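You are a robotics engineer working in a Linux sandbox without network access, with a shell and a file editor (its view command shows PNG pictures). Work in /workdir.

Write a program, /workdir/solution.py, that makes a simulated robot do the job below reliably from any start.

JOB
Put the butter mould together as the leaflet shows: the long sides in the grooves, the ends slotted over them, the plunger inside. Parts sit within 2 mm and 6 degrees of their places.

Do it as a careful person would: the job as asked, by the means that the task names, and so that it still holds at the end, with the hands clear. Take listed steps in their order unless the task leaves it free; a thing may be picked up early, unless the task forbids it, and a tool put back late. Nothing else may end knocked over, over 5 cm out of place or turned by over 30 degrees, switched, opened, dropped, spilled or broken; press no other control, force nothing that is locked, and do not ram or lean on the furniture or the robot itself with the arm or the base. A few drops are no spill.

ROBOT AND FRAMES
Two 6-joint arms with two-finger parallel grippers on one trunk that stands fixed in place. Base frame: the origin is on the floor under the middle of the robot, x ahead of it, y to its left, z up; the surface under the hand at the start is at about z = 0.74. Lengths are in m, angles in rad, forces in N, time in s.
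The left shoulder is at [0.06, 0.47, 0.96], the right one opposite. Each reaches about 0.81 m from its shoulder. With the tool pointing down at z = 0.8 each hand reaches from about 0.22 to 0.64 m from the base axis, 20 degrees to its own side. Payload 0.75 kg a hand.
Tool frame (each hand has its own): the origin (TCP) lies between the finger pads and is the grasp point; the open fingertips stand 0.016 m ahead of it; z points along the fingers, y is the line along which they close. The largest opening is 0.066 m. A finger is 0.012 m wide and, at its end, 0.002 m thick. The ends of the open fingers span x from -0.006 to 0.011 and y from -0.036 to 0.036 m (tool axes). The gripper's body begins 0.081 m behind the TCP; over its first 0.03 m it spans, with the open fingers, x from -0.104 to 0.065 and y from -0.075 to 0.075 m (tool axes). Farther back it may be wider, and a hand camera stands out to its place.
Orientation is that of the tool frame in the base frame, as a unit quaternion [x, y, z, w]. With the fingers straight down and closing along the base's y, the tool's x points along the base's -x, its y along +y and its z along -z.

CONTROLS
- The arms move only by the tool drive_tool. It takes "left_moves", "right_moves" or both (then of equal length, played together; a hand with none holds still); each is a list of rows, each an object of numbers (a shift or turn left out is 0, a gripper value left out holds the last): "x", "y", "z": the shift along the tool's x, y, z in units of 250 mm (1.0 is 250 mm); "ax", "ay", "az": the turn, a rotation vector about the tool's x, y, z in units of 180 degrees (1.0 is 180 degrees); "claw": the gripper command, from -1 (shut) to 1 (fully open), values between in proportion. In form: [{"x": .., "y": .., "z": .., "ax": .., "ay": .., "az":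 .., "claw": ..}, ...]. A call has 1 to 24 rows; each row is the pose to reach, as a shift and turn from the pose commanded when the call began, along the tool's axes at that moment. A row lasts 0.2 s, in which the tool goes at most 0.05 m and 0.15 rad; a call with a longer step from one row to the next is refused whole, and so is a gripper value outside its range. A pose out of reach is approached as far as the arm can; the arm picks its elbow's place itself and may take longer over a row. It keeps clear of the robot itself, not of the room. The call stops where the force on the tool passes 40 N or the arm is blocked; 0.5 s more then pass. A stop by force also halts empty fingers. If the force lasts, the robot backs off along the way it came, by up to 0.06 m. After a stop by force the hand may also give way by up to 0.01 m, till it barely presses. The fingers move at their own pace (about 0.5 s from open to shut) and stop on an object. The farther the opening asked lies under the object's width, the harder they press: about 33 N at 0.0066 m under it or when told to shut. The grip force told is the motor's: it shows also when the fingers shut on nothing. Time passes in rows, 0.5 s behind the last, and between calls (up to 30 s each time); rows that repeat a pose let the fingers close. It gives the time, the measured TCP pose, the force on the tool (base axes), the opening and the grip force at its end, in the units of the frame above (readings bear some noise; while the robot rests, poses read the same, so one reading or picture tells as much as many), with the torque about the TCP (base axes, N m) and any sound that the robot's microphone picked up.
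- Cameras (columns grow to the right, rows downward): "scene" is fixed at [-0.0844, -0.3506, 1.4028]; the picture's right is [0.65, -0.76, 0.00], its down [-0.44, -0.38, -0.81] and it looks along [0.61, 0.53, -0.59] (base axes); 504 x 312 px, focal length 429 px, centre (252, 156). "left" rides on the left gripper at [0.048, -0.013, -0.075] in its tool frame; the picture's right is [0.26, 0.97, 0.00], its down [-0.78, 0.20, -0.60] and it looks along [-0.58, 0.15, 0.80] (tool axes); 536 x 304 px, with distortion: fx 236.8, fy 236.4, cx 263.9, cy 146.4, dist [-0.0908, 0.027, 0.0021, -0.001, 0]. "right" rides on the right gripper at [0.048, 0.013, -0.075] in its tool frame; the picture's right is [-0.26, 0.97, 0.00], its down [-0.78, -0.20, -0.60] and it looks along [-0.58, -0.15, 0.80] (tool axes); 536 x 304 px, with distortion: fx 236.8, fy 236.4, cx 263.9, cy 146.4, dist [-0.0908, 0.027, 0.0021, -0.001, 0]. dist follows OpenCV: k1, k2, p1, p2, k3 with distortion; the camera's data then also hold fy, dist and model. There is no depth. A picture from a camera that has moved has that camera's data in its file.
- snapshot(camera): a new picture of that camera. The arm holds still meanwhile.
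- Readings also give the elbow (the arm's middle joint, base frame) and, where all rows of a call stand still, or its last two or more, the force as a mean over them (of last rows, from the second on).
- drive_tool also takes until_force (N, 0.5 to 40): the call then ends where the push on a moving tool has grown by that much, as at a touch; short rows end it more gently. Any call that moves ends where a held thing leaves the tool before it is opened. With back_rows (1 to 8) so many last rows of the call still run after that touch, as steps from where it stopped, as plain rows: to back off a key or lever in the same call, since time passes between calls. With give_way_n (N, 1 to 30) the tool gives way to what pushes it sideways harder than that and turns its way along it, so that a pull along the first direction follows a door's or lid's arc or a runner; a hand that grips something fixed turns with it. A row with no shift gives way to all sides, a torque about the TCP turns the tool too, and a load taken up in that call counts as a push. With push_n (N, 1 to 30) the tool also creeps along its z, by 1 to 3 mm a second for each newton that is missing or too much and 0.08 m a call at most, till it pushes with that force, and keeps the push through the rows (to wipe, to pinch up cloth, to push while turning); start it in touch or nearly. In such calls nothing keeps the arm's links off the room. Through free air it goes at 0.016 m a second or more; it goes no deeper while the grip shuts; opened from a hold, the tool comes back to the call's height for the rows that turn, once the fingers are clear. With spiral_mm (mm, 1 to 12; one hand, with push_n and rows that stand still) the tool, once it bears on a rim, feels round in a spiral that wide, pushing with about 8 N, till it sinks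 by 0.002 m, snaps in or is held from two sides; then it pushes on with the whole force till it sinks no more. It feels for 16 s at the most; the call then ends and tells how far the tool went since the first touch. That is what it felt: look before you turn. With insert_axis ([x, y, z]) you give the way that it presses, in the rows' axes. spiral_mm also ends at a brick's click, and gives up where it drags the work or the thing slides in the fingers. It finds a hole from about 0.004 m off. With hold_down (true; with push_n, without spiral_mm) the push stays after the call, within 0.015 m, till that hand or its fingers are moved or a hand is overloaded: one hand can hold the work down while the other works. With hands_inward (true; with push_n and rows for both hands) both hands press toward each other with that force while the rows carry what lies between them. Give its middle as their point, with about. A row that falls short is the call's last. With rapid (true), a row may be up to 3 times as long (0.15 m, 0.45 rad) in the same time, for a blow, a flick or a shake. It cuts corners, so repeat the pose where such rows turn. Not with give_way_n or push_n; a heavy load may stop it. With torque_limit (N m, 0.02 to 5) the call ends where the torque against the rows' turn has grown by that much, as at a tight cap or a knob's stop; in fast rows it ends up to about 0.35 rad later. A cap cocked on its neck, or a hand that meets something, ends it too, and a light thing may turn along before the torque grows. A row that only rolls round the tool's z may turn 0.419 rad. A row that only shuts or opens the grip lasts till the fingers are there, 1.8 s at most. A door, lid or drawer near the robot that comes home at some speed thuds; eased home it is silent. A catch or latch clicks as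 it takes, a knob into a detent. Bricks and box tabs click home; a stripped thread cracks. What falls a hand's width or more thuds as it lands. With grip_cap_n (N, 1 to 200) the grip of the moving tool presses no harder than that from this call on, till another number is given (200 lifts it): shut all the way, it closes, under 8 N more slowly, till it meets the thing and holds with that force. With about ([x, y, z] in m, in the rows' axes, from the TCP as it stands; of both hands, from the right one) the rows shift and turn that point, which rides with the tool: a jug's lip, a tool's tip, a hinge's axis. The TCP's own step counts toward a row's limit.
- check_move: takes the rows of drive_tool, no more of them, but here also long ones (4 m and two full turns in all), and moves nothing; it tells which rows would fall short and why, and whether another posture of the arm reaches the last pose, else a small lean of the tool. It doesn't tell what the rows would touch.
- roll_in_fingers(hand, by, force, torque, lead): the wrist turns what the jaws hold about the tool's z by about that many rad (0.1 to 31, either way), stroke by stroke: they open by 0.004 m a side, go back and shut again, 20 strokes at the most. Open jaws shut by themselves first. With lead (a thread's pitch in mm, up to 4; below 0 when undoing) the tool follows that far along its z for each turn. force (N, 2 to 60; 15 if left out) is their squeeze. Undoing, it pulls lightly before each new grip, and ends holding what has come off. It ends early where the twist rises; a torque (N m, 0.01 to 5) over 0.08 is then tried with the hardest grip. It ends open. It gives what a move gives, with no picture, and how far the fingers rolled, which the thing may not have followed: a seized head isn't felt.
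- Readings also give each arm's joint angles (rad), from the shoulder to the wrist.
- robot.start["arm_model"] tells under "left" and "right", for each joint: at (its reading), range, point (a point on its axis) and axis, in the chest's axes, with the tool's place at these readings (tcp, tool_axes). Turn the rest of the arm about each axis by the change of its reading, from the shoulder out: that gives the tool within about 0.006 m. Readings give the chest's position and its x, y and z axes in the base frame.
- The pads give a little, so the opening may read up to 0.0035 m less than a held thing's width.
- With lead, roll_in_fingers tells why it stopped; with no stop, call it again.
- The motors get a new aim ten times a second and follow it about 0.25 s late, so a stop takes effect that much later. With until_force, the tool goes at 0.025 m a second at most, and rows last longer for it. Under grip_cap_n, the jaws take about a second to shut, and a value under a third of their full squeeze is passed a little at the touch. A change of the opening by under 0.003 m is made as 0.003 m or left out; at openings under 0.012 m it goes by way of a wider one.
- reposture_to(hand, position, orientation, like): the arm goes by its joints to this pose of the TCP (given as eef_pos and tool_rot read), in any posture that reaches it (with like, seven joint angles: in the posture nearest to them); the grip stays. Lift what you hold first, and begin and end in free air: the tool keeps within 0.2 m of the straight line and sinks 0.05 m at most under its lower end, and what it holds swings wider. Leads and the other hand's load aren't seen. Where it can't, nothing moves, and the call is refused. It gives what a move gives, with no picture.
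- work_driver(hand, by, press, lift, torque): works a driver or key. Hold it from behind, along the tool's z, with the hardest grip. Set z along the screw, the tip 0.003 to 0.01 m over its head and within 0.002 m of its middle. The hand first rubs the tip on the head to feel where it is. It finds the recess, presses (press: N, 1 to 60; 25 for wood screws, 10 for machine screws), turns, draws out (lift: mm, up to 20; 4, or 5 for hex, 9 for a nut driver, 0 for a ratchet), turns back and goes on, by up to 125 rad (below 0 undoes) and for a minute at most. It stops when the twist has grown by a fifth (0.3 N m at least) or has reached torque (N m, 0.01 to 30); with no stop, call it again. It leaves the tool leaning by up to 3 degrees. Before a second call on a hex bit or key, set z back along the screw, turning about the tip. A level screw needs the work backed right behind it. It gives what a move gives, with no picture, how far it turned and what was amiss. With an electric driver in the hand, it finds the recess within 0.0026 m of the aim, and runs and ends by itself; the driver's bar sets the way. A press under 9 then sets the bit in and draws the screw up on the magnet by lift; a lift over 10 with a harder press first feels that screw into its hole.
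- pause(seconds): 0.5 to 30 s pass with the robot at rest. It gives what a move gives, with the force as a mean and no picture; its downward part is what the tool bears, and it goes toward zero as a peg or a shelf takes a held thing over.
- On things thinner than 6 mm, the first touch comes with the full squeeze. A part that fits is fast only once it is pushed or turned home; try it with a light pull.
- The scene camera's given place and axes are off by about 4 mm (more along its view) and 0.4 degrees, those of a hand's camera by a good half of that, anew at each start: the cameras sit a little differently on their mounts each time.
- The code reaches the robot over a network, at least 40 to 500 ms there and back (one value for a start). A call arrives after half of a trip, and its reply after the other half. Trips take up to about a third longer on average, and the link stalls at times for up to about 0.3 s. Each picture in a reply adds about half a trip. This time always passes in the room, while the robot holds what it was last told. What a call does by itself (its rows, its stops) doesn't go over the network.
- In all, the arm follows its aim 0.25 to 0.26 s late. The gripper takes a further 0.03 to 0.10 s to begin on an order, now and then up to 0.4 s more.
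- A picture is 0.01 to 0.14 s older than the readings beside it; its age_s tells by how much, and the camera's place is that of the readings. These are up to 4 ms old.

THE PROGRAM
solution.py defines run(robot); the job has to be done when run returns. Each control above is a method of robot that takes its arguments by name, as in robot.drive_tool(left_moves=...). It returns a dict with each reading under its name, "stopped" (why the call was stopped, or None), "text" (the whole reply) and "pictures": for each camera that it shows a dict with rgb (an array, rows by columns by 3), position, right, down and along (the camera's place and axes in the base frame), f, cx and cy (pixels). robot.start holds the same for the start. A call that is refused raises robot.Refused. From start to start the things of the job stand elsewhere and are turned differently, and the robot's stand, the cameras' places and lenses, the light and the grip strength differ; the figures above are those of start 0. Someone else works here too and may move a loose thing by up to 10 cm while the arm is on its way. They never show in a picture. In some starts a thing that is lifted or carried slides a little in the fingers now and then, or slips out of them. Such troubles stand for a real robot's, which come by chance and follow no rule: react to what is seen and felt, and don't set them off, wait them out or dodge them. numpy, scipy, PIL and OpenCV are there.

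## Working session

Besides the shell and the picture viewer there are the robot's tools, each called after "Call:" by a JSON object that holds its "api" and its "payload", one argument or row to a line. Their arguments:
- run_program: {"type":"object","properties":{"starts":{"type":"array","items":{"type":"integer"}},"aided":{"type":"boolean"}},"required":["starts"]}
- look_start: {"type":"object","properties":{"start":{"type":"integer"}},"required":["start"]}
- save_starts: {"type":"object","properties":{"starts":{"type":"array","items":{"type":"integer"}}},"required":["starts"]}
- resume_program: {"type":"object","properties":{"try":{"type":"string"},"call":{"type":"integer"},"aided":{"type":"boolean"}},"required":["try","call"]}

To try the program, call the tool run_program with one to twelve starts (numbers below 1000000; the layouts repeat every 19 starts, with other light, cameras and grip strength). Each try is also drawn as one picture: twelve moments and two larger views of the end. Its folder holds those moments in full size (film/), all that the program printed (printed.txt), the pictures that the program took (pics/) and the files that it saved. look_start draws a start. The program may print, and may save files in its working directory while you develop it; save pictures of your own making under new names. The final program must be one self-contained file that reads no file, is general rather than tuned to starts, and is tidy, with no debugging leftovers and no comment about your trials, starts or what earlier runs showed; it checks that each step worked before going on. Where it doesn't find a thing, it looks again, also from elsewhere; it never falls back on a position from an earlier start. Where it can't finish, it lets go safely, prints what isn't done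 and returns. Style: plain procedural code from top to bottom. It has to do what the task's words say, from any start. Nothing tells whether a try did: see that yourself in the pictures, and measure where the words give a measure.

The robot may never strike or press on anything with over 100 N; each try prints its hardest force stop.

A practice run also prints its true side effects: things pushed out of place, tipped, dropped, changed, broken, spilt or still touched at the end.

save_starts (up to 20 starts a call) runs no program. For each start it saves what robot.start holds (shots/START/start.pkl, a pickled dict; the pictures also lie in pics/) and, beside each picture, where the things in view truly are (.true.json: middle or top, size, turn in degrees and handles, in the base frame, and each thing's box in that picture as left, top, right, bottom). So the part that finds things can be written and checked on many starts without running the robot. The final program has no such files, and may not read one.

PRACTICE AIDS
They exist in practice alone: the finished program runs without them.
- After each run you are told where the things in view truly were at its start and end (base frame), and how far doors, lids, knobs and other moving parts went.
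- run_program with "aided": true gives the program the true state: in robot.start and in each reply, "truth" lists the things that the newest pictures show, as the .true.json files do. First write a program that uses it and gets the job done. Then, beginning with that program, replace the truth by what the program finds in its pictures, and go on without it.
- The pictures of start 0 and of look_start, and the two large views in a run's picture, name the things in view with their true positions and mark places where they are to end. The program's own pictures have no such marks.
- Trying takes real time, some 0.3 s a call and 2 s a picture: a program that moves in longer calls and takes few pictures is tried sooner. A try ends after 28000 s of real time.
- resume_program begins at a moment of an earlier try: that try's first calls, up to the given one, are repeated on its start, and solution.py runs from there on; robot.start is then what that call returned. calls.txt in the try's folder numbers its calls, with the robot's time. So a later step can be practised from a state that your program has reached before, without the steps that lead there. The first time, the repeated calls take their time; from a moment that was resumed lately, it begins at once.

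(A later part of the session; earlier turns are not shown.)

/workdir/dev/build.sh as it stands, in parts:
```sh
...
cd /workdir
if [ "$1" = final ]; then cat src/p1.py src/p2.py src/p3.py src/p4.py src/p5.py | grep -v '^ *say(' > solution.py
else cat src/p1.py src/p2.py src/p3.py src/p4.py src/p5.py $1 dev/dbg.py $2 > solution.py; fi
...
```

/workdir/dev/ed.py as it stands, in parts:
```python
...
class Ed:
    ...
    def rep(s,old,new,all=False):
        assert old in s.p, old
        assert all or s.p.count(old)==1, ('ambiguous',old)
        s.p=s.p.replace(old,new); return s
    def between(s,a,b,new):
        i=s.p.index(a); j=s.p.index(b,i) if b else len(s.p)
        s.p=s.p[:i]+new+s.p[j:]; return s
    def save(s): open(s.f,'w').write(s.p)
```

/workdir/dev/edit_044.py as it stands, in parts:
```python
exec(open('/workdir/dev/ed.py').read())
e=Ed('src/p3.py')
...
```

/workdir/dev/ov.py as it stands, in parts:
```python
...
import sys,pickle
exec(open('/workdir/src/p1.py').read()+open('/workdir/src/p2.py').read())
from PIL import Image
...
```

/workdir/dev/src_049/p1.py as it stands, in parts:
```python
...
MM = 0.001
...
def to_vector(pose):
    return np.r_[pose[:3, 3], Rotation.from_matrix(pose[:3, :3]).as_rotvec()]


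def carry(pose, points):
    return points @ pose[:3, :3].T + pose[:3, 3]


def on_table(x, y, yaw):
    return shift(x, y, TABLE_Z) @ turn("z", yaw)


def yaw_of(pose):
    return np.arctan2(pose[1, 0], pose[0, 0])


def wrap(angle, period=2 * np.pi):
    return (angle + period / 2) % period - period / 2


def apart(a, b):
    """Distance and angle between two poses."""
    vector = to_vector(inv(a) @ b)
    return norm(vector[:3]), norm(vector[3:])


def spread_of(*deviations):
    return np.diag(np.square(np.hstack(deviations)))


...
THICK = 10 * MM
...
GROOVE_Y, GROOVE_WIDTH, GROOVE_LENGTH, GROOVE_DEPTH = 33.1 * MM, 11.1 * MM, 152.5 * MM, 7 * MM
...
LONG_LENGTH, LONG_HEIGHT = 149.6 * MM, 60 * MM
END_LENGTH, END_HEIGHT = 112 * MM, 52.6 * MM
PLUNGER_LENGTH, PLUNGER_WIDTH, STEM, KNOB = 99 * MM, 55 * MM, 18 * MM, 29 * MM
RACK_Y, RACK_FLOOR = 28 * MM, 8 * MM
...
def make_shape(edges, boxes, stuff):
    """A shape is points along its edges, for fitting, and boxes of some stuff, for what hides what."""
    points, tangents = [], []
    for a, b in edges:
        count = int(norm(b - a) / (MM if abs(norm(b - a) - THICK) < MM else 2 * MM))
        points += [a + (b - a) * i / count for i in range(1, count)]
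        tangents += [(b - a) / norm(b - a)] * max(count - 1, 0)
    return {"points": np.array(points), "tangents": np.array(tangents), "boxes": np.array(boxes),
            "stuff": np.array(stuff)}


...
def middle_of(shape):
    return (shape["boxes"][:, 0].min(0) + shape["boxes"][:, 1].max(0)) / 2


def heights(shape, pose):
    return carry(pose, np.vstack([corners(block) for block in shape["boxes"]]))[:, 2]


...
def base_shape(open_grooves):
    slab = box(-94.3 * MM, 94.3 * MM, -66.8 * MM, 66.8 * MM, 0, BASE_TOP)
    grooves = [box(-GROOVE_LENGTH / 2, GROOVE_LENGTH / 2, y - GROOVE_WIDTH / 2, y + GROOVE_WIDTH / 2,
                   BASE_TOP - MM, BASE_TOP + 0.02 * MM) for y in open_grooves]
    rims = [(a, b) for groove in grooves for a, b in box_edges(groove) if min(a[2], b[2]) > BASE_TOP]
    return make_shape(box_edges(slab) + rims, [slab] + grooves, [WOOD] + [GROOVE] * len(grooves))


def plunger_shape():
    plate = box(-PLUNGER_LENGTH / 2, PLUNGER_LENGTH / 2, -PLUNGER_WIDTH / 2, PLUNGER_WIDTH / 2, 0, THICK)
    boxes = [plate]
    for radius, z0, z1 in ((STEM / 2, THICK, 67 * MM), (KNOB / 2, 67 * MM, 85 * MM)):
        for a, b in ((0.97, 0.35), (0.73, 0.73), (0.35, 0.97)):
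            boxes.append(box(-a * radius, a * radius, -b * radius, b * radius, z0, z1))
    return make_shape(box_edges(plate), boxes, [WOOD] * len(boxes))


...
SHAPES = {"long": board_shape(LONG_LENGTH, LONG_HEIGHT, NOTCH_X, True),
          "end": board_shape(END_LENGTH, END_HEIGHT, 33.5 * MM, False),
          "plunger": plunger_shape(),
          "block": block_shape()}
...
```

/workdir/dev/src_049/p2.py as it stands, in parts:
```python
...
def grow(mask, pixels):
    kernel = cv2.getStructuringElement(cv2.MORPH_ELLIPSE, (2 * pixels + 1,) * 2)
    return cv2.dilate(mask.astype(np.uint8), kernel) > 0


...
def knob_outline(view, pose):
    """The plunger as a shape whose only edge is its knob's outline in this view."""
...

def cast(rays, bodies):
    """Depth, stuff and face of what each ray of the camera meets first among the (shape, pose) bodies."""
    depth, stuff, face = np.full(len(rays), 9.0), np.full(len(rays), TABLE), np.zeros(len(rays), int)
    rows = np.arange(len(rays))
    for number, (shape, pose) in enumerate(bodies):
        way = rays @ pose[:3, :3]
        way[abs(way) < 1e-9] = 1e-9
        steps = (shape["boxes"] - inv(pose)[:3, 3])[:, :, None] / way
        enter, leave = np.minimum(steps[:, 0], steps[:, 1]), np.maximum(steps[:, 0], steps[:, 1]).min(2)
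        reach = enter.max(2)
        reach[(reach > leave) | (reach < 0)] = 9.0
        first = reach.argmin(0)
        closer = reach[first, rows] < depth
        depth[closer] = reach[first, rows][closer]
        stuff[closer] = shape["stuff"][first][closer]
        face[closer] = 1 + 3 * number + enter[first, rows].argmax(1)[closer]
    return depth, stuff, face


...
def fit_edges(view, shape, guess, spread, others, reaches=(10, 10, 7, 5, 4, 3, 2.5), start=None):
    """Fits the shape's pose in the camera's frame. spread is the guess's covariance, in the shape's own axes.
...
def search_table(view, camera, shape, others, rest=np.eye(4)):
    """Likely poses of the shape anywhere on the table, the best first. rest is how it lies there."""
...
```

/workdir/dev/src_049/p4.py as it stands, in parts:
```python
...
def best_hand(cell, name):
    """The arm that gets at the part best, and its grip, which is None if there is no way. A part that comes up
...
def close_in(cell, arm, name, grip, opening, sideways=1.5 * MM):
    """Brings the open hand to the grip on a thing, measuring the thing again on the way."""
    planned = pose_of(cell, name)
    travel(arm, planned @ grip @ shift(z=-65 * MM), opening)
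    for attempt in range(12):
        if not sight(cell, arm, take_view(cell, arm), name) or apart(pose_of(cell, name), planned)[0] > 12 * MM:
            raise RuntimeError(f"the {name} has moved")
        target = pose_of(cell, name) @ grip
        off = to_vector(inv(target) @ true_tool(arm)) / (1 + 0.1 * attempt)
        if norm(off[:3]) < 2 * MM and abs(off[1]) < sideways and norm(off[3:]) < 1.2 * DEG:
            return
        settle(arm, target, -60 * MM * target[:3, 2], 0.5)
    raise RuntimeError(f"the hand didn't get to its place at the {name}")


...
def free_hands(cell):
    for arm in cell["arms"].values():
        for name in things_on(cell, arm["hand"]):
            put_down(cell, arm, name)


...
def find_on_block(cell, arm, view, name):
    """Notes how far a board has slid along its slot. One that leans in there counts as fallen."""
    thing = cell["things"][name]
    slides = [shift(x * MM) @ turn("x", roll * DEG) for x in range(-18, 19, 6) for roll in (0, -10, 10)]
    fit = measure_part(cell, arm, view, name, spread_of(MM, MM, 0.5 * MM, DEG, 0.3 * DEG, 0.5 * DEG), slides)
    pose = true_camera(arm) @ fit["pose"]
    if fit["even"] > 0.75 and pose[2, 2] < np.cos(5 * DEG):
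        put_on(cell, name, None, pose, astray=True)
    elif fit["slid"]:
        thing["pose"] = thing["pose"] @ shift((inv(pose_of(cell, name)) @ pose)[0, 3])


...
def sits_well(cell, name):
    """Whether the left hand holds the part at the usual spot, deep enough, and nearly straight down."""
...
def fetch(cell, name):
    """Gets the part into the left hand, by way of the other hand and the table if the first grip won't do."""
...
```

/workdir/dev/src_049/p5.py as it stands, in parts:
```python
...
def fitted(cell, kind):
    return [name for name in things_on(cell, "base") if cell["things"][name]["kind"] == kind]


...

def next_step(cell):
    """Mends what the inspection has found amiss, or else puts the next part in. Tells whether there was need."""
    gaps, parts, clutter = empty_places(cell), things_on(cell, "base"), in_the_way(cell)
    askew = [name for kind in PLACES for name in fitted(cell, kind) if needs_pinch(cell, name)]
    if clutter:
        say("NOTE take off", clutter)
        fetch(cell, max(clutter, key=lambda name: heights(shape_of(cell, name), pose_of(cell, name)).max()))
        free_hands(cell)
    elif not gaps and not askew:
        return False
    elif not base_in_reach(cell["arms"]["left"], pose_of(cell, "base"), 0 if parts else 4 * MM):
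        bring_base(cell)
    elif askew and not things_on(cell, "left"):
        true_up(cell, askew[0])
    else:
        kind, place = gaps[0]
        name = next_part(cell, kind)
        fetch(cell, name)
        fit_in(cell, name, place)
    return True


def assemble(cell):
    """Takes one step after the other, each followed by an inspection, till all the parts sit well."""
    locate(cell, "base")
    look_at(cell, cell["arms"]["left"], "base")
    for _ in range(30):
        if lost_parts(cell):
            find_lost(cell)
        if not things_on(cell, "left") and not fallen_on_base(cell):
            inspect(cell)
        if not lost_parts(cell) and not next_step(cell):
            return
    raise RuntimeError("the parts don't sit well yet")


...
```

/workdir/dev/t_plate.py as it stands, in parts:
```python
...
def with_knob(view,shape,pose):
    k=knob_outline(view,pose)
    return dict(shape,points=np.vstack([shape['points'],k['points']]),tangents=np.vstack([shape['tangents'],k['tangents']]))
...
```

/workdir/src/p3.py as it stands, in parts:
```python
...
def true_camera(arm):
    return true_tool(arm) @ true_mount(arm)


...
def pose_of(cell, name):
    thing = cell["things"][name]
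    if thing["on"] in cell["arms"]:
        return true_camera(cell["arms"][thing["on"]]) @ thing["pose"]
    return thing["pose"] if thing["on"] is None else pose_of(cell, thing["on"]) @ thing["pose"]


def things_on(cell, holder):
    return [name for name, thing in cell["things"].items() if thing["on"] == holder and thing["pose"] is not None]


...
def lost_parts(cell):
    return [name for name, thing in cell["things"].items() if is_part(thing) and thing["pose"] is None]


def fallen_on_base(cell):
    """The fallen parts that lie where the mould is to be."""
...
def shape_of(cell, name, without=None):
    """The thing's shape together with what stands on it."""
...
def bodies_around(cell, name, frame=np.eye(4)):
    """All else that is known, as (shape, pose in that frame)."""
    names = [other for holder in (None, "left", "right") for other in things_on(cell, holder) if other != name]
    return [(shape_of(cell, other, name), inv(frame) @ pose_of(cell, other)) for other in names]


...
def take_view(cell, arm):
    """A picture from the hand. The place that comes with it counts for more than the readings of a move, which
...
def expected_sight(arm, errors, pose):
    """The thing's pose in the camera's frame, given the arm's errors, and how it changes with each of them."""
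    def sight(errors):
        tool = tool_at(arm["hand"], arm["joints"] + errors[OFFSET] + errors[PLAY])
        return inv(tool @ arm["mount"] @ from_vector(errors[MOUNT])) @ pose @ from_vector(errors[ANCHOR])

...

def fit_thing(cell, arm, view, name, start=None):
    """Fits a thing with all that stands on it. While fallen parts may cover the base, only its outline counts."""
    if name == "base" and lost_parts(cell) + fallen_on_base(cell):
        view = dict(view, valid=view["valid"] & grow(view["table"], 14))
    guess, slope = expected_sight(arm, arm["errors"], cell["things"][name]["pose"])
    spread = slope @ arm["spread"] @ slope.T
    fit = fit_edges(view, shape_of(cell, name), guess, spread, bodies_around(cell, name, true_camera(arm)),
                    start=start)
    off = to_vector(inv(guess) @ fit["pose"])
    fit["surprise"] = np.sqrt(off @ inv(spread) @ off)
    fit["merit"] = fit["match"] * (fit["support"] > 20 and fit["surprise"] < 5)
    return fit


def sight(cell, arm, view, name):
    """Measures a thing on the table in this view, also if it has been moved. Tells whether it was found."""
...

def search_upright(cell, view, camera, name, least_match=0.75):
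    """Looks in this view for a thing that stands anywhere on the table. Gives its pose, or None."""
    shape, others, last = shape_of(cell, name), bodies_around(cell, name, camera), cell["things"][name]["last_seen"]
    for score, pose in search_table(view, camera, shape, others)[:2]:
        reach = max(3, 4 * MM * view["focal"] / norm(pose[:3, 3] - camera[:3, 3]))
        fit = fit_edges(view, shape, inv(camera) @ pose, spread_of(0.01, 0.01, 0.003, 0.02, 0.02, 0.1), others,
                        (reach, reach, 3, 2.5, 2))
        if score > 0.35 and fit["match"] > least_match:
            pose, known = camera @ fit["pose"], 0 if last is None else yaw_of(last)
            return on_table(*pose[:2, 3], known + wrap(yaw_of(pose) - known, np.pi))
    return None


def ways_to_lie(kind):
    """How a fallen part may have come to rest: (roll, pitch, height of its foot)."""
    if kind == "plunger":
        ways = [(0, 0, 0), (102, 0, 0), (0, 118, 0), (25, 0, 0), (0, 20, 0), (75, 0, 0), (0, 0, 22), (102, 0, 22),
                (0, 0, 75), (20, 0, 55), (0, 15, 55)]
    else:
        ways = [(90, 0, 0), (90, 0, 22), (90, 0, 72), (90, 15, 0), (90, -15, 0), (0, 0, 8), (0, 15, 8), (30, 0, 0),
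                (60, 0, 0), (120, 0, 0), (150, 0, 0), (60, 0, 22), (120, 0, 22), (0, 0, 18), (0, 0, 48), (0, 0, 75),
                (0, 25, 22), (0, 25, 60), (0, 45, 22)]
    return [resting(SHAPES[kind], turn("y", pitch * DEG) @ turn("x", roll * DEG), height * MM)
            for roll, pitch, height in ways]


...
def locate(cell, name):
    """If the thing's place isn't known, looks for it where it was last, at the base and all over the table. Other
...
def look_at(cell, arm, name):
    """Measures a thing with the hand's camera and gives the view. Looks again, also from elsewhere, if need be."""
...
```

```bash
cd /workdir && for s in 306 310 311; do echo == $s; grep -nE "SEARCH|GRIP|hand_over|FAILED|TROUBLE|NOTE|sight .* plunger" runs/049_start$s/dbg.txt | cut -c1-170 | awk '/INJECTED drop of plunger/{f=1} f' | head -48; done
```

```text
== 306
283:c338 p99 TROUBLE the left arm was stopped: INJECTED drop of plunger
298:c355 p103 SEARCH plunger  e1.00 s82 [397.6 60.1 767.9 | 101.40 -1.63 -1.40] true-est [6. 1. 2.] tilt 101  5s
299:c357 p104 SEARCH plunger hint e0.94 s62 [397.8 61.0 767.3 | 98.91 -2.52 -1.32] true-est [6. 0. 0.] tilt 101  6s
300:c357 p104 NOTE found plunger [397.8 61.0 767.3 | 98.91 -2.52 -1.32]
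314:c367 p107 sight right plunger ok fits 1 m0.93 s69 z0.3 moved [1.1 0.5 0.6 | 0.07 0.09 -0.80]
316:c367 p107 GRIP plunger right [0.0 13.0 36.0 | 69.28 -69.28 69.28] at [398.9 60.3 767.7 | 99.01 -1.77 -1.83]
317:c369 p108 sight right plunger ok fits 1 m0.90 s66 z2.2 moved [0.8 13.3 5.8 | 3.94 0.67 -1.19]
318:c369 p108 TROUBLE the plunger has moved
334:c390 p112 sight right plunger ok fits 2 m0.80 s65 z2.7 moved [-3.1 -2.9 -2.1 | -1.05 -0.63 0.69]
336:c390 p112 GRIP plunger right [0.0 13.0 36.0 | 69.28 -69.28 69.28] at [396.4 55.2 777.6 | 101.90 -1.36 -2.16]
337:c392 p113 sight right plunger ok fits 2 m0.86 s66 z0.9 moved [2.8 4.7 2.7 | 1.42 0.63 -0.83]
338:c394 p114 sight right plunger ok fits 4 m0.82 s33 z0.7 moved [-0.2 -7.8 -6.1 | -9.30 -0.36 0.94]
339:c396 p115 sight right plunger ok fits 5 m0.78 s31 z0.4 moved [-0.7 -0.3 -0.5 | -0.94 0.24 -0.32]
340:c398 p116 sight right plunger ok fits 5 m0.80 s27 z0.6 moved [-3.0 0.3 0.5 | 0.15 -0.10 0.08]
343:c403 p117 CHECKPOINT hand_over right plunger
345:c412 p119 sight left plunger ok fits 1 m0.95 s44 z1.4 moved [1.9 -1.5 -5.6 | -0.74 -0.18 4.37]
346:c414 p120 sight left plunger ok fits 1 m0.98 s71 z0.9 moved [0.1 -0.3 -0.1 | -2.14 -0.89 0.16]
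347:c416 p121 sight left plunger ok fits 1 m0.95 s115 z1.9 moved [0.3 -0.6 0.0 | -2.58 -0.59 -0.02]
348:c418 p122 sight left plunger ok fits 1 m0.94 s106 z0.9 moved [0.3 0.0 -0.2 | -0.10 -0.12 0.02]
392:c461 p131 NOTE true up plunger [1.35 0.61 0.  ]
== 310
295:c323 p100 TROUBLE the left arm was stopped: INJECTED drop of plunger
310:c340 p104 SEARCH plunger  e0.88 s22 [654.6 344.9 756.1 | 16.55 -30.12 -132.60] true-est [ 14.  11. -24.] tilt 117  9s
311:c342 p105 SEARCH plunger hint e0.99 s91 [635.0 331.1 787.7 | -57.20 106.20 34.70] true-est [-3.  5.  2.] tilt 117  8s
312:c344 p106 SEARCH plunger hint e0.97 s76 [635.0 330.5 788.6 | -57.37 106.17 34.01] true-est [-3.  6.  1.] tilt 117  8s
313:c344 p106 NOTE found plunger [635.0 330.5 788.6 | -57.37 106.17 34.01]
327:c351 p109 sight left plunger ok fits 1 m0.99 s113 z0.3 moved [-0.2 0.7 0.2 | -0.87 -0.44 0.27]
328:c351 p109 GRIP plunger left [-11.3 6.5 36.0 | 23.51 87.75 -23.51] at [634.6 331.0 788.7 | -57.50 105.83 35.20]
329:c353 p110 sight left plunger ok fits 2 m0.82 s71 z2.2 moved [-1.9 1.2 -0.4 | -0.41 0.02 -0.40]
330:c355 p111 sight left plunger ok fits 1 m0.92 s103 z1.4 moved [-0.1 -0.2 0.0 | 0.07 -0.09 0.06]
331:c357 p112 sight left plunger ok fits 1 m0.92 s114 z0.9 moved [-0.0 -0.0 -0.0 | -0.02 -0.01 0.01]
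333:c362 p113 CHECKPOINT hand_over left plunger
335:c372 p115 sight right plunger ok fits 1 m0.99 s57 z1.4 moved [5.2 -3.2 -0.1 | -1.66 -2.30 -2.65]
336:c374 p116 sight right plunger ok fits 1 m0.97 s65 z0.9 moved [0.2 0.4 0.4 | -0.90 -0.92 0.14]
337:c376 p117 sight right plunger FAILED fits 5 m0.83 s11 z0.4 moved [0.0 0.0 0.0 | -0.00 0.00 0.00]
338:c376 p117 TROUBLE the plunger has moved
340:c389 p118 sight left base FAILED fits 5 m0.00 s0 z0.0 moved [0.0 0.0 0.0 | 0.00 0.00 -0.00]
341:c391 p119 sight left base FAILED fits 5 m0.80 s4 z0.6 moved [0.0 0.0 0.0 | 0.00 0.00 -0.00]
342:c393 p120 sight left base FAILED fits 5 m0.00 s0 z0.0 moved [0.0 0.0 0.0 | 0.00 0.00 -0.00]
343:c395 p121 sight left base FAILED fits 5 m0.00 s0 z0.0 moved [0.0 0.0 0.0 | 0.00 0.00 -0.00]
344:c395 p121 TROUBLE the base isn't as it was
346:c403 p122 sight left base FAILED fits 5 m0.00 s0 z0.0 moved [0.0 0.0 0.0 | 0.00 0.00 -0.00]
347:c405 p123 sight left base FAILED fits 5 m0.00 s0 z0.0 moved [0.0 0.0 0.0 | 0.00 0.00 -0.00]
348:c407 p124 sight left base FAILED fits 5 m0.00 s0 z0.0 moved [0.0 0.0 0.0 | 0.00 0.00 -0.00]
349:c409 p125 sight left base FAILED fits 5 m0.00 s0 z0.0 moved [0.0 0.0 0.0 | 0.00 0.00 -0.00]
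350:c409 p125 TROUBLE the base isn't as it was
354:c450 p136 TROUBLE the base wasn't found
356:c483 p146 TROUBLE the base wasn't found
358:c516 p156 TROUBLE the base wasn't found
360:c549 p166 TROUBLE the base wasn't found
362:c582 p176 TROUBLE the base wasn't found
== 311
422:c459 p152 TROUBLE the left arm was stopped: INJECTED drop of plunger
437:c476 p156 SEARCH plunger  e0.96 s69 [413.6 244.1 766.7 | 45.77 113.28 92.04] true-est [7. 2. 3.] tilt 101  10s
438:c478 p157 SEARCH plunger hint e0.99 s105 [413.3 243.4 767.2 | 45.51 113.13 91.83] true-est [7. 2. 3.] tilt 101  8s
439:c478 p157 NOTE found plunger [413.3 243.4 767.2 | 45.51 113.13 91.83]
453:c486 p160 sight left plunger ok fits 1 m0.94 s98 z0.2 moved [0.3 0.1 -0.7 | 0.46 0.09 0.36]
455:c486 p160 GRIP plunger left [-0.0 13.0 36.0 | 69.28 69.28 -69.28] at [412.7 243.1 767.5 | 46.03 113.60 91.69]
456:c488 p161 sight left plunger ok fits 1 m0.94 s76 z2.6 moved [-8.2 16.9 -1.8 | -1.82 0.51 1.84]
457:c488 p161 TROUBLE the plunger has moved
473:c505 p165 sight left plunger ok fits 1 m0.96 s96 z2.3 moved [5.9 -15.5 1.3 | 1.73 -0.63 -2.05]
475:c505 p165 GRIP plunger left [-0.0 13.0 36.0 | 69.28 69.28 -69.28] at [414.2 242.0 769.1 | 45.84 113.45 91.57]
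476:c507 p166 sight left plunger ok fits 1 m0.94 s75 z1.4 moved [-3.3 8.3 -0.8 | -1.02 0.78 2.75]
477:c509 p167 sight left plunger ok fits 2 m0.91 s114 z4.9 moved [-3.2 1.1 -0.8 | -0.57 -0.04 -1.46]
478:c511 p168 sight left plunger ok fits 1 m0.90 s117 z1.9 moved [-0.5 0.5 -0.2 | -0.19 0.07 0.24]
479:c511 p168 TROUBLE the plunger has moved
494:c528 p172 SEARCH plunger  e0.97 s76 [412.7 243.4 767.2 | 45.87 113.24 92.21] true-est [8. 2. 3.] tilt 101  7s
495:c530 p173 SEARCH plunger hint e0.99 s105 [412.7 243.5 767.3 | 45.61 113.41 91.93] true-est [8. 2. 3.] tilt 101  8s
496:c530 p173 NOTE found plunger [412.7 243.5 767.3 | 45.61 113.41 91.93]
510:c538 p176 sight left plunger ok fits 1 m0.94 s100 z0.1 moved [-0.1 0.2 -0.6 | 0.40 -0.19 0.02]
512:c538 p176 GRIP plunger left [-0.0 13.0 36.0 | 69.28 69.28 -69.28] at [412.4 243.1 767.6 | 45.91 113.66 91.47]
513:c540 p177 sight left plunger ok fits 1 m0.96 s58 z1.9 moved [-5.6 11.8 -0.8 | -1.44 0.80 3.34]
514:c540 p177 TROUBLE the plunger has moved
529:c557 p181 SEARCH plunger  e0.96 s74 [412.7 243.6 767.1 | 45.77 113.39 92.04] true-est [8. 2. 3.] tilt 101  5s
530:c559 p182 SEARCH plunger hint e0.99 s106 [412.9 243.4 767.3 | 45.46 113.13 91.75] true-est [8. 2. 3.] tilt 101  8s
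531:c559 p182 NOTE found plunger [412.9 243.4 767.3 | 45.46 113.13 91.75]
545:c567 p185 SEARCH plunger  e0.96 s74 [412.7 243.2 766.8 | 46.00 113.51 91.90] true-est [8. 2. 3.] tilt 101  6s
546:c569 p186 SEARCH plunger hint e0.99 s105 [412.8 243.3 767.1 | 45.65 113.43 92.05] true-est [8. 2. 3.] tilt 101  8s
547:c569 p186 NOTE found plunger [412.8 243.3 767.1 | 45.65 113.43 92.05]
548:c571 p187 sight left plunger ok fits 1 m0.93 s100 z0.1 moved [-0.1 -0.1 -0.5 | 0.30 -0.20 0.13]
550:c571 p187 GRIP plunger left [-0.0 13.0 36.0 | 69.28 69.28 -69.28] at [412.5 242.9 767.1 | 46.04 113.56 91.72]
551:c573 p188 sight left plunger ok fits 1 m0.99 s58 z2.3 moved [-6.6 14.2 -1.1 | -1.47 0.76 3.43]
552:c573 p188 TROUBLE the plunger has moved
567:c590 p192 SEARCH plunger  e0.97 s75 [413.1 243.5 766.7 | 46.01 113.40 92.11] true-est [8. 2. 3.] tilt 101  6s
568:c592 p193 SEARCH plunger hint e0.99 s106 [412.9 243.2 767.3 | 45.57 113.25 91.93] true-est [8. 2. 3.] tilt 101  8s
569:c592 p193 NOTE found plunger [412.9 243.2 767.3 | 45.57 113.25 91.93]
583:c600 p196 sight left plunger ok fits 1 m0.96 s102 z0.1 moved [0.1 -0.1 -0.4 | 0.45 -0.08 0.21]
585:c600 p196 GRIP plunger left [-0.0 13.0 36.0 | 69.28 69.28 -69.28] at [412.5 243.0 767.3 | 46.03 113.60 91.60]
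586:c602 p197 sight left plunger ok fits 1 m0.93 s81 z1.3 moved [-3.8 7.9 -0.5 | -0.81 0.62 1.91]
587:c604 p198 sight left plunger ok fits 2 m0.92 s106 z4.5 moved [-3.4 2.2 -1.1 | -0.59 0.04 -0.98]
588:c604 p198 TROUBLE the plunger has moved
603:c621 p202 SEARCH plunger  e0.96 s75 [412.7 243.4 766.8 | 45.80 113.37 92.19] true-est [8. 2. 3.] tilt 101  7s
604:c623 p203 SEARCH plunger hint e0.99 s106 [412.9 243.5 767.3 | 45.60 113.37 91.98] true-est [8. 2. 3.] tilt 101  8s
605:c623 p203 NOTE found plunger [412.9 243.5 767.3 | 45.60 113.37 91.98]
619:c631 p206 sight left plunger ok fits 1 m0.93 s96 z0.1 moved [0.2 -0.2 -0.7 | 0.35 -0.17 -0.12]
621:c631 p206 GRIP plunger left [-0.0 13.0 36.0 | 69.28 69.28 -69.28] at [412.3 243.2 767.3 | 45.72 113.60 91.49]
622:c633 p207 sight left plunger ok fits 1 m0.94 s81 z1.3 moved [-4.1 7.9 -0.8 | -0.76 0.66 2.35]
623:c635 p208 sight left plunger ok fits 2 m0.84 s110 z2.6 moved [-0.7 -1.9 -0.2 | -0.01 0.05 -0.68]
624:c637 p209 sight left plunger ok fits 2 m0.83 s115 z0.9 moved [-0.1 0.1 0.0 | -0.07 0.03 0.08]
625:c639 p210 sight left plunger ok fits 2 m0.84 s110 z0.6 moved [-0.0 0.1 -0.0 | -0.01 0.02 0.10]
```

```bash
cd /workdir && python dev/t_plate.py
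```

```text
311 160 0.94/ 98 [ 0.3  0.1 -0.8]   |0.96/101 [ 0.2 -0.3 -1.2]   |0.98/101 [-0.1 -1.  -1.5]   |0.96/105 [ 0.4  0.5 -1. ]   |0.96/105 [ 0.1 -0.3 -1.2]   |0.98/105 [-0.1 -0.9 -1.5]   
311 161 0.94/ 76 [-9.7 18.3 -1.6]   |0.95/ 81 [-5.5  9.4 -1.2]   |0.97/ 81 [-0.9 -0.4 -0.6]   |0.91/ 73 [-8.1 15.1 -1.3]   |0.95/ 94 [-1.   0.2 -0.2]   |0.97/ 84 [-1.1  0.1 -0.7]   
311 166 0.94/ 75 [-3.9  8.9 -0.7]   |0.93/ 79 [-1.8  4.2 -0.8]   |0.98/ 62 [ 1.5 -2.5 -0.6]   |0.91/ 74 [-4.8 10.7 -0.9]   |0.94/ 92 [ 1.1 -1.6 -0.2]   |0.99/ 67 [ 1.1 -1.8 -0.7]   
311 167 0.83/111 [-0.4 -5.1 -0.4]   |0.94/129 [  4.8 -11.1   0.2]|0.86/109 [  4.8 -11.2  -0.3]|0.81/113 [-0.5 -5.  -0.4]   |0.91/132 [  4.8 -11.1   0.2]|0.91/121 [  4.9 -11.2  -0.3]
311 168 0.90/117 [-0.8  0.2 -0.5]   |0.88/119 [ 3.1 -4.2 -0.1]   |0.85/112 [  8.8 -10.1   0.6]|0.87/117 [-0.8  0.2 -0.5]   |0.86/121 [ 3.1 -4.2 -0.1]   |0.81/111 [  8.6 -10.    0.6]
311 177 0.96/ 58 [-6.5 12.8 -0.7]   |0.98/ 65 [-4.3  7.9 -0.8]   |0.99/ 66 [-0.9  0.7 -0.6]   |0.93/ 58 [-9.4 18.3 -1.3]   |0.95/ 90 [-0.7  0.7 -0. ]   |0.99/ 68 [-0.6  0.2 -0.6]   
311 188 0.99/ 58 [-7.6 15.4 -1. ]   |0.99/ 65 [-4.7  8.9 -1. ]   |1.00/ 98 [-3.1  5.4 -1.3]   |0.93/ 81 [-1.1  2.5  0.2]   |0.94/ 85 [-0.7  1.2 -0.3]   |1.00/ 70 [-0.6  0.6 -0.8]   
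311 210 0.84/110 [-0.   0.2 -0.2]   |0.93/127 [ 5.4 -5.4  0.3]   |0.47/ 65 [ 4.7 -4.7 -0.6]   |0.82/111 [ 0.   0.2 -0.2]   |0.91/128 [ 5.4 -5.4  0.3]   |0.47/ 66 [ 4.8 -4.8 -0.5]   
306 108 0.90/ 66 [ 2.  15.   6.1]   |0.97/ 70 [0.1 6.2 0.8]      |0.97/ 72 [-1.4 -0.4 -3.4]   |0.90/ 61 [-1.3  0.9 -1.5]   |0.97/ 75 [-1.1  1.5 -1.7]   |0.97/ 75 [-1.   0.7 -2.8]   
306 113 0.86/ 66 [3.7 5.3 3. ]      |0.91/ 69 [ 1.6 -5.5 -3.2]   |0.99/ 72 [  0.6 -10.8  -6.6]|0.90/ 61 [ 0.4 -9.4 -4.7]   |0.97/ 75 [ 0.7 -9.1 -5. ]   |0.97/ 75 [  0.6 -10.7  -6.5]
306 114 0.82/ 33 [-0.1 -5.8  2.8]   |0.67/ 29 [ -0.2 -10.4  -1.7]|0.78/ 34 [ -0.1 -11.4  -3.3]|0.79/ 41 [-4.3 -6.8  2.3]   |0.78/ 40 [-3.3 -6.1  2. ]   |0.72/ 38 [-4.8 -5.1  2. ]   
310 109 0.99/113 [-0.2  0.8  0.3]   |0.98/113 [1.2 0.1 1.1]      |0.97/101 [ 2.3 -0.4  1.6]   |0.98/118 [-0.1  0.7  0.4]   |0.98/118 [1.2 0.1 1.1]      |0.96/104 [ 2.2 -0.3  1.5]   
310 110 0.82/ 71 [-3.7  1.7 -0.2]   |1.00/ 87 [ 1.   0.3 -0.1]   |0.95/ 69 [ 4.9 -0.9 -0.1]   |0.81/ 72 [-2.4  1.3 -0.1]   |0.97/ 90 [ 0.9  0.4 -0.1]   |0.94/ 70 [ 1.3  0.1 -0.6]   
310 111 0.92/103 [ 0.2 -0.2 -0.1]   |1.00/114 [ 3.7 -0.8  0.3]   |0.95/103 [ 7.4 -1.4  0.9]   |0.90/107 [ 0.2 -0.3 -0.1]   |0.97/118 [ 3.6 -0.8  0.3]   |0.92/106 [ 7.2 -1.5  0.8]   
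310 112 0.92/114 [ 0.  -0.2 -0.2]   |0.99/127 [ 2.8 -0.5  0.1]   |0.84/ 90 [ 3.2 -0.5 -0.2]   |0.90/120 [ 0.1 -0.2 -0.2]   |0.91/127 [ 2.3 -0.5  0. ]   |0.85/ 97 [ 3.2 -0.5 -0.2]   
310 115 0.75/ 66 [ 8.1 -6.  -0.8]   |0.76/ 67 [ 8.2 -6.1 -1.9]   |0.75/ 64 [ 8.2 -6.  -2.4]   |0.75/ 72 [ 8.2 -6.  -0.9]   |0.76/ 73 [ 8.3 -6.1 -1.9]   |0.76/ 72 [ 8.3 -6.  -2.7]   
310 116 0.81/ 53 [0.9 0.1 0.5]      |0.81/ 52 [ 0.9  0.1 -0.4]   |0.79/ 52 [ 0.9  0.1 -1.3]   |0.81/ 58 [0.9 0.  0.4]      |0.81/ 58 [ 0.9  0.1 -0.4]   |0.81/ 58 [ 0.9  0.1 -1.3]   
310 117 0.35/ 21 [ 0.5 -0.2  0.6]   |0.29/ 18 [ 0.2 -0.1  0.1]   |0.31/ 19 [-0.1 -0.1 -0.3]   |0.41/ 29 [ 0.6 -0.2  0.3]   |0.41/ 29 [ 0.4 -0.1 -0.2]   |0.36/ 26 [-0.1 -0.1 -0.2]   
```

```bash
cd /workdir && python - <<'E'
exec(open('/workdir/dev/ed.py').read())
e=Ed('src/p1.py')
e.rep('''PLUNGER_LENGTH, PLUNGER_WIDTH, STEM, KNOB = 99 * MM, 55 * MM, 18 * MM, 29 * MM''','''PLUNGER_LENGTH, PLUNGER_WIDTH, PLATE, STEM, KNOB = 99 * MM, 55 * MM, 11 * MM, 18 * MM, 29 * MM''')
e.rep('''PLUNGER_WIDTH / 2, 0, THICK)''','''PLUNGER_WIDTH / 2, 0, PLATE)''')
e.rep('''((STEM / 2, THICK, 67 * MM)''','''((STEM / 2, PLATE, 67 * MM)''')
e.rep('''abs(norm(b - a) - THICK) < MM else''','''9 * MM < norm(b - a) < 11.05 * MM else''')
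e.save()
E
grep -n "11.05" src/p1.py; python - <<'E'
exec(open('/workdir/src/p1.py').read())
import numpy as np
new={k:len(v['points']) for k,v in SHAPES.items()}; nb=len(base_shape([GROOVE_Y,-GROOVE_Y])['points'])
exec(open('/workdir/dev/src_049/p1.py').read())
print(new,nb,{k:len(v['points']) for k,v in SHAPES.items()},len(base_shape([GROOVE_Y,-GROOVE_Y])['points']))
E
cat dev/ed.py
```

```text
110:        count = int(norm(b - a) / (MM if 9 * MM < norm(b - a) < 11.05 * MM else 2 * MM))
{'long': 614, 'end': 524, 'plunger': 336, 'block': 408} 988 {'long': 614, 'end': 524, 'plunger': 332, 'block': 408} 988
"""tiny edit helpers: F=Ed('src/p5.py'); F.rep(a,b); F.between(a,b,new); F.save()"""
class Ed:
    def __init__(s,f): s.f='/workdir/'+f; s.p=open(s.f).read()
    def rep(s,old,new,all=False):
        assert old in s.p, old
        assert all or s.p.count(old)==1, ('ambiguous',old)
        s.p=s.p.replace(old,new); return s
    def between(s,a,b,new):
        i=s.p.index(a); j=s.p.index(b,i) if b else len(s.p)
        s.p=s.p[:i]+new+s.p[j:]; return s
    def save(s): open(s.f,'w').write(s.p)
```

```bash
cd /workdir && python - <<'E'
exec(open('/workdir/dev/ed.py').read())
e=Ed('src/p1.py')
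e.rep('''9 * MM < norm(b - a) < 11.05 * MM else''','''abs(norm(b - a) - THICK) < 1.05 * MM else''')
e.save()

e=Ed('src/p2.py')
e.rep('''def cast(rays, bodies):''','''def with_knob(view, shape, pose):
    """The plunger's shape with its knob's outline added: a plate that lies on its edge tells too little alone."""
    knob = knob_outline(view, pose)
    return dict(shape, **{key: np.vstack([shape[key], knob[key]]) for key in ("points", "tangents")})


def cast(rays, bodies):''')
e.save()

e=Ed('src/p3.py')
e.between('def fit_thing(cell','    off = to_vector(inv(guess) @ fit["pose"])','''def trusted(cell, view, name):
    """The view as far as it counts for this thing. While parts may cover the base, only its outline does."""
    if name == "base" and (lost_parts(cell) or cell["things"][name]["pose"] is None or fallen_on_base(cell)):
        return dict(view, valid=view["valid"] & grow(view["table"], 14))
    return view


def fit_thing(cell, arm, view, name, start=None):
    """Fits a thing with all that stands on it."""
    thing, shape = cell["things"][name], shape_of(cell, name)
    guess, slope = expected_sight(arm, arm["errors"], thing["pose"])
    spread = slope @ arm["spread"] @ slope.T
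    if name == "plunger" and thing["astray"]:
        shape = with_knob(view, shape, guess if start is None else start)
    fit = fit_edges(trusted(cell, view, name), shape, guess, spread, bodies_around(cell, name, true_camera(arm)),
                    start=start)
''')
e.between('def search_upright(cell','def ways_to_lie','''def search_upright(cell, view, camera, name, least_match=0.75):
    """Looks in this view for a thing that stands anywhere on the table. Gives its pose, or None."""
    shape, others, last = shape_of(cell, name), bodies_around(cell, name, camera), cell["things"][name]["last_seen"]
    starts = [pose for score, pose in search_table(view, camera, shape, others)[:2] if score > 0.35]
    for pose in starts + ([] if last is None else [last]):
        reach = max(3, 4 * MM * view["focal"] / norm(pose[:3, 3] - camera[:3, 3]))
        fit = fit_edges(view if last is None else trusted(cell, view, name), shape, inv(camera) @ pose,
                        spread_of(0.01, 0.01, 0.003, 0.02, 0.02, 0.1), others, (reach, reach, 3, 2.5, 2))
        if fit["match"] > least_match and (last is None or fit["support"] > 20):
            pose, known = camera @ fit["pose"], 0 if last is None else yaw_of(last)
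            return on_table(*pose[:2, 3], known + wrap(yaw_of(pose) - known, np.pi))
    return None


''')
e.save()

e=Ed('src/p4.py')
e.rep('''    """Brings the open hand to the grip on a thing, measuring the thing again on the way."""
    planned = pose_of(cell, name)
''','''    """Brings the open hand to the grip on a thing, measuring the thing again on the way. A fallen part is known
    less well at first, and the fingers may hide it in the end."""
    planned, astray = pose_of(cell, name), cell["things"][name]["astray"]
''')
e.rep('''        if not sight(cell, arm, take_view(cell, arm), name) or apart(pose_of(cell, name), planned)[0] > 12 * MM:
''','''        seen = sight(cell, arm, take_view(cell, arm), name) or (astray and attempt > 0)
        if not seen or apart(pose_of(cell, name), planned)[0] > (20 if astray else 12) * MM:
''')
e.rep('''for x in range(-18, 19, 6) for roll in (0, -10, 10)]''','''for x in range(-18, 19, 6) for roll in (0, -8, 8, -13, 13)]''')
e.save()

e=Ed('src/p5.py')
e.rep('''def next_step(cell):''','''def first_to_go(cell, names):
    """The topmost of these parts or, if that has fallen between the walls where no hand gets at it, a wall."""
    name = max(names, key=lambda name: heights(shape_of(cell, name), pose_of(cell, name)).max())
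    middle = carry(inv(pose_of(cell, "base")) @ pose_of(cell, name), middle_of(shape_of(cell, name)))
    sunk = abs(middle[1]) < GROOVE_Y and middle[2] < LONG_HEIGHT and len(fitted(cell, "long")) == 2
    if sunk and cell["things"][name]["astray"] and best_hand(cell, name)[1] is None:
        walls = fitted(cell, "end") or fitted(cell, "long")
        return next((wall for wall in walls if best_hand(cell, wall)[1] is not None), name)
    return name


def next_step(cell):''')
e.rep('''        fetch(cell, max(clutter, key=lambda name: heights(shape_of(cell, name), pose_of(cell, name)).max()))
''','''        fetch(cell, first_to_go(cell, clutter))
''')
e.rep('''    locate(cell, "base")
    look_at(cell, cell["arms"]["left"], "base")
''','''    if not all(sits_well(cell, name) for name in things_on(cell, "left")):
        free_hands(cell)
    locate(cell, "base")
    look_at(cell, cell["arms"]["left"], "base")
''')
e.save()
E
grep -n "last_seen" src/*.py | cut -c1-160; grep -nE "SEARCH|GRIP|FAILED|TROUBLE|NOTE" runs/049_start301/dbg.txt | cut -c1-150 | head -50; cat dev/ovm2.py
```

```text
src/p3.py:196:    return {name: dict(thing, astray=False, last_seen=None, tries=0, pinches=0) for name, thing in things.items()}
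src/p3.py:230:        thing["last_seen"] = pose_of(cell, name)
src/p3.py:426:    shape, others, last = shape_of(cell, name), bodies_around(cell, name, camera), cell["things"][name]["last_seen"]
src/p3.py:459:    starts += [thing["last_seen"] for thing in cell["things"].values()
src/p3.py:460:               if thing["kind"] == kind and thing["last_seen"] is not None]
src/p3.py:554:    for spot, swings in ((cell["things"]["base"]["pose"], [0]), (thing["last_seen"], [0, 0.9, -0.9])):
11:c21 p6 GRIP long 2 left [-20.0 0.0 42.0 | 0.00 180.00 0.00] at [507.7 528.0 748.0 | -0.00 -0.01 -24.96]
43:c53 p17 GRIP long 1 left [-20.0 0.0 42.0 | 0.00 180.00 0.00] at [526.2 577.8 748.0 | -0.00 -0.01 -24.48]
78:c89 p29 GRIP end 2 right [0.0 0.0 34.6 | 0.00 180.00 0.00] at [537.5 -302.7 748.0 | 0.00 -0.00 16.40]
85:c107 p34 GRIP end 2 left [0.0 0.0 34.6 | 180.00 0.00 0.00] at [358.7 5.8 740.0 | -0.00 -0.00 57.31]
89:c117 p37 TROUBLE the left arm was stopped: INJECTED drop of end 2
91:c127 p38 sight left base FAILED fits 5 m0.55 s88 z3.0 moved [-0.0 -0.0 -0.0 | 0.00 0.00 -0.00]
114:c136 p42 SEARCH end 2  e0.87 s62 [547.6 147.7 779.6 | -50.62 150.98 -46.14] true-est [-21.  74.   9.] tilt 90  16s
115:c138 p43 SEARCH end 2 hint e0.90 s49 [519.8 157.9 783.7 | 6.72 -3.28 35.68] true-est [ 18.  56. -43.] tilt 90  19s
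116:c140 p44 SEARCH end 2 hint e0.99 s49 [518.1 238.1 764.4 | 82.64 26.82 29.03] true-est [ 3. -6.  1.] tilt 90  21s
117:c142 p45 SEARCH end 2  e0.99 s33 [518.1 237.1 766.0 | 87.57 28.29 28.61] true-est [ 3. -5.  1.] tilt 90  13s
118:c144 p46 SEARCH end 2 hint e0.86 s64 [533.6 135.7 782.8 | 134.37 41.90 11.32] true-est [-5. 90.  4.] tilt 90  18s
119:c146 p47 SEARCH end 2 hint e0.90 s111 [521.3 135.0 770.0 | -23.12 5.96 33.35] true-est [ 16.  66. -27.] tilt 90  16s
120:c148 p48 SEARCH end 2  e0.97 s35 [553.2 122.1 738.1 | 16.96 -32.89 -138.30] true-est [-7. 80.  6.] tilt 90  18s
121:c150 p49 SEARCH end 2 hint e0.97 s58 [536.5 169.1 767.6 | 19.65 9.99 -143.40] true-est [  6.  47. -26.] tilt 90  19s
122:c152 p50 SEARCH end 2 hint e0.97 s33 [518.3 238.1 764.6 | 84.85 27.67 28.52] true-est [ 3. -6.  1.] tilt 90  13s
123:c154 p51 SEARCH end 2  e0.87 s65 [546.8 148.2 780.5 | 140.18 47.41 19.80] true-est [-20.  73.   8.] tilt 90  14s
124:c156 p52 SEARCH end 2 hint e0.93 s110 [518.0 130.8 857.0 | 131.74 40.58 -80.59] true-est [ 38.  94. -78.] tilt 90  16s
125:c158 p53 SEARCH end 2 hint e0.80 s72 [519.6 180.3 816.2 | 3.59 3.39 34.87] true-est [ 15.  32. -75.] tilt 90  16s
126:c160 p54 SEARCH end 2  e0.77 s44 [464.0 227.7 787.5 | 19.64 13.62 -138.30] true-est [ 78. -10. -45.] tilt 90  13s
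127:c162 p55 SEARCH end 2 hint e0.92 s28 [518.1 236.5 766.6 | 87.10 28.76 28.64] true-est [ 3. -4.  1.] tilt 90  13s
128:c164 p56 SEARCH end 2 hint e0.98 s55 [516.5 238.4 768.0 | 87.42 28.27 29.14] true-est [ 5. -6. -1.] tilt 90  21s
129:c164 p56 NOTE found end 2 [516.5 238.4 768.0 | 87.42 28.27 29.14]
130:c164 p56 NOTE take off ['end 2']
135:c166 p57 GRIP end 2 left None at [517.4 237.9 765.6 | 86.64 28.16 28.71]
137:c171 p58 SEARCH end 2  e0.87 s34 [516.3 194.7 757.1 | 2.86 -12.77 53.25] true-est [  3.  49. -16.] tilt 90  21s
138:c173 p59 SEARCH end 2 hint e0.87 s40 [513.1 198.4 778.0 | -1.22 -2.67 46.57] true-est [  3.  42. -37.] tilt 90  17s
139:c173 p59 NOTE found end 2 [513.1 198.4 778.0 | -1.22 -2.67 46.57]
141:c177 p61 sight left end 2 FAILED fits 5 m0.64 s54 z0.5 moved [-0.0 0.0 0.0 | 0.00 0.00 0.00]
143:c181 p63 sight left end 2 FAILED fits 5 m0.42 s42 z1.4 moved [0.0 -0.0 0.0 | 0.00 0.00 0.00]
144:c181 p63 TROUBLE the end 2 isn't as it was
169:c200 p68 SEARCH end 2  e0.77 s65 [445.0 277.3 762.4 | 2.45 4.32 -132.12] true-est [ 70. -36. -22.] tilt 90  11s
170:c202 p69 SEARCH end 2 hint e0.96 s40 [457.5 242.2 786.4 | 3.37 -12.39 -133.61] true-est [ 60.  -6. -45.] tilt 90  12s
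171:c204 p70 SEARCH end 2 hint e0.98 s37 [490.5 264.8 768.1 | -42.83 100.03 -99.52] true-est [ 5. -7. -1.] tilt 90  18s
172:c206 p71 SEARCH end 2  e0.99 s28 [491.9 263.8 764.8 | 84.73 35.99 36.77] true-est [ 4. -6.  2.] tilt 90  9s
173:c208 p72 SEARCH end 2 hint e0.93 s47 [490.2 265.6 769.6 | 85.71 36.66 36.27] true-est [ 6. -8. -2.] tilt 90  14s
174:c208 p72 NOTE found end 2 [490.2 265.6 769.6 | 85.71 36.66 36.27]
175:c208 p72 NOTE take off ['end 2']
180:c210 p73 GRIP end 2 left None at [490.6 264.7 766.7 | 84.70 36.36 36.28]
182:c215 p74 SEARCH end 2  e0.82 s36 [506.1 222.5 751.3 | -0.07 -8.56 62.72] true-est [-12.  49. -10.] tilt 90  18s
183:c217 p75 SEARCH end 2 hint False False ['[ 524. -249.  774.] yaw 15.0 tilt 0', '[491. 270. 767.] yaw 59.0 tilt 90'] 16s
184:c219 p76 SEARCH end 2 hint e0.84 s68 [502.7 264.2 805.9 | 8.90 0.44 -118.57] true-est [ -9.   8. -65.] tilt 90  21s
185:c221 p77 SEARCH end 2  e0.98 s75 [407.5 236.4 827.4 | 4.24 -2.89 58.46] true-est [ 84.  36. -87.] tilt 90  19s
186:c223 p78 SEARCH end 2 hint e0.78 s33 [501.5 230.5 761.1 | 14.35 6.55 -112.77] true-est [ -7.  45. -20.] tilt 90  22s
187:c225 p79 SEARCH end 2 hint e0.81 s60 [482.8 218.3 780.7 | 0.85 -2.83 -121.71] true-est [  9.  51. -40.] tilt 90  23s
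188:c227 p80 SEARCH end 2  e0.95 s52 [416.6 304.8 900.9 | -58.75 98.21 33.74] true-est [  61.  -55. -124.] tilt 90  24s
189:c229 p81 SEARCH end 2 hint e0.79 s57 [479.5 287.5 747.7 | 56.61 -96.56 -88.26] true-est [ 34. -31.  22.] tilt 90  17s
190:c231 p82 SEARCH end 2 hint e0.86 s32 [511.6 216.8 749.0 | -2.62 -6.28 62.67] true-est [-18.  54.  -8.] tilt 90  21s
191:c233 p83 SEARCH end 2  e0.91 s32 [520.2 210.0 763.2 | 21.68 -28.15 -117.26] true-est [-17.  55. -19.] tilt 90  24s
192:c235 p84 SEARCH end 2 hint e0.76 s84 [462.5 249.1 778.3 | 66.91 -71.30 -120.76] true-est [ 50.   8. -18.] tilt 90  17s
193:c237 p85 SEARCH end 2 hint e0.90 s28 [507.6 215.0 748.2 | -2.23 -6.86 62.04] true-est [-14.  56.  -7.] tilt 90  26s
"ovm2.py cols scale run:n[,n..] ... : overlays from several runs"
import sys
sys.argv[0]='x'; src=open('/workdir/dev/ov.py').read().split("if __name__")[0]; exec(src)
cols=int(sys.argv[1]);k=float(sys.argv[2]);ims=[]
for a in sys.argv[3:]:
    r,ns=a.split(':'); L={e['n']:e for e in pickle.load(open('/workdir/runs/%s/log.pkl'%r.replace('_','_start'),'rb'))}
    for n in ns.split(','): ims.append(overlay(L[int(n.rstrip('r'))],k,n.endswith('r')))
ims=[cv2.resize(i,ims[0].shape[1::-1]) for i in ims]
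while len(ims)%cols: ims.append(ims[0]*0)
Image.fromarray(np.vstack([np.hstack(ims[i:i+cols]) for i in range(0,len(ims),cols)])).save('/workdir/dev/z1.png')
```

```bash
cd /workdir && cat dev/t_astray.py; cat dev/none.py; ls -la dev/astray*.pkl dev/*astray*.py; ls -la runs/049_*/log.pkl runs/045_*/log.pkl 2>/dev/null
```

```text
import pickle,sys,time
src=''.join(open('src/p%d.py'%i).read() for i in (1,2,3,4,5))
exec(src)
if len(sys.argv)>1: exec(open(sys.argv[1]).read())
np.set_printoptions(linewidth=200,suppress=True,precision=2)
NAMES = {"long": "long mould side", "end": "short mould end", "plunger": "butter mould plunger"}
D=pickle.load(open('dev/astray.pkl','rb'))
sel=sys.argv[2].split(',') if len(sys.argv)>2 else None
tot={};ALL=[]
for e in D:
    if sel and e['run'][-3:] not in sel: continue
    view=make_view(e['picture']); hide_fingers(view,*e['fingers'])
    cell={'things':e['things'],'arms':{}}
    name=e['name']; kind=e['things'][name]['kind']
    t=time.process_time(); pose=search_astray(cell,view,e['camera'],name,drop_to_height(view,e['camera'],project(view,np.array([0,-.18,.984])),.79)[0],[]); t=time.process_time()-t
    known=[carry(pose_of(cell,n),middle_of(SHAPES[kind])) for n,th in e['things'].items() if th['kind']==kind and th['pose'] is not None and (th['on'] is None or e['things'][th['on']]['pose'] is not None)]
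    T=[x for x in e['truth'] if x['name']==NAMES[kind] and all(norm(k-x['centre'])>0.015 for k in known)]
    px=[project(view,carry(inv(e['camera']),np.array(x['centre']))) for x in T]
    vis=[(p>[60,30]).all() and (p<[540,300]).all() and view['valid'][int(p[1]),int(p[0])] for p in px]
    if pose is None: res='none' if not any(vis) else 'MISS'; d=0
    else:
        c=carry(pose,middle_of(SHAPES[kind])); d=min([norm(c-x['centre']) for x in T]+[1])
        res='ok' if d<0.018 else ('WRONG' if any(vis) else 'phantom')
    tot[res]=tot.get(res,0)+1
    if 'CAND' in globals():
        for c in CAND: c['d']=min([norm(carry(c['pose'],middle_of(SHAPES[kind]))-x['centre']) for x in T]+[1])
        ALL.append(dict(run=e['run'],n=e['n'],vis=any(vis),cand=CAND)); pickle.dump(ALL,open('dev/cand_%s.pkl'%(sys.argv[3] if len(sys.argv)>3 else 'a'),'wb'))
        g=[c for c in CAND if c['d']<.016]
        if g: c=max(g,key=lambda c:c['fit']['even']); print('    good: src',sorted({c['src'] for c in g})[:6],'e%.2f m%.2f s%.0f col%.2f bur%.2f'%(c['fit']['even'],c['fit']['match'],c['fit']['support'],c['colours'],c['burial']),INFO)
    print(e['run'],e['n'],name,res,'%.0f'%(d*1000),'%.0fs'%t,[(np.round(np.array(x['foot_top_z'])*1000-740),x['tilt']) for x in T],flush=True)
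print(tot)
-rw-r--r-- 1 agent agent 44250584 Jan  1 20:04 dev/astray.pkl
-rw-r--r-- 1 agent agent      486 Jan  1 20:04 dev/mk_astray.py
-rw-r--r-- 1 agent agent     2310 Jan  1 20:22 dev/t_astray.py
-rw-r--r-- 1 agent agent 134947853 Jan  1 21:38 runs/049_start301/log.pkl
-rw-r--r-- 1 agent agent 159429814 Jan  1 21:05 runs/049_start304/log.pkl
-rw-r--r-- 1 agent agent  77833018 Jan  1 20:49 runs/049_start306/log.pkl
-rw-r--r-- 1 agent agent 135617835 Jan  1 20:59 runs/049_start307/log.pkl
-rw-r--r-- 1 agent agent 114244914 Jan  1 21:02 runs/049_start308/log.pkl
-rw-r--r-- 1 agent agent  77705478 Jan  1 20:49 runs/049_start309/log.pkl
-rw-r--r-- 1 agent agent  98082825 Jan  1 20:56 runs/049_start310/log.pkl
-rw-r--r-- 1 agent agent 138804783 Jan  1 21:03 runs/049_start311/log.pkl
```

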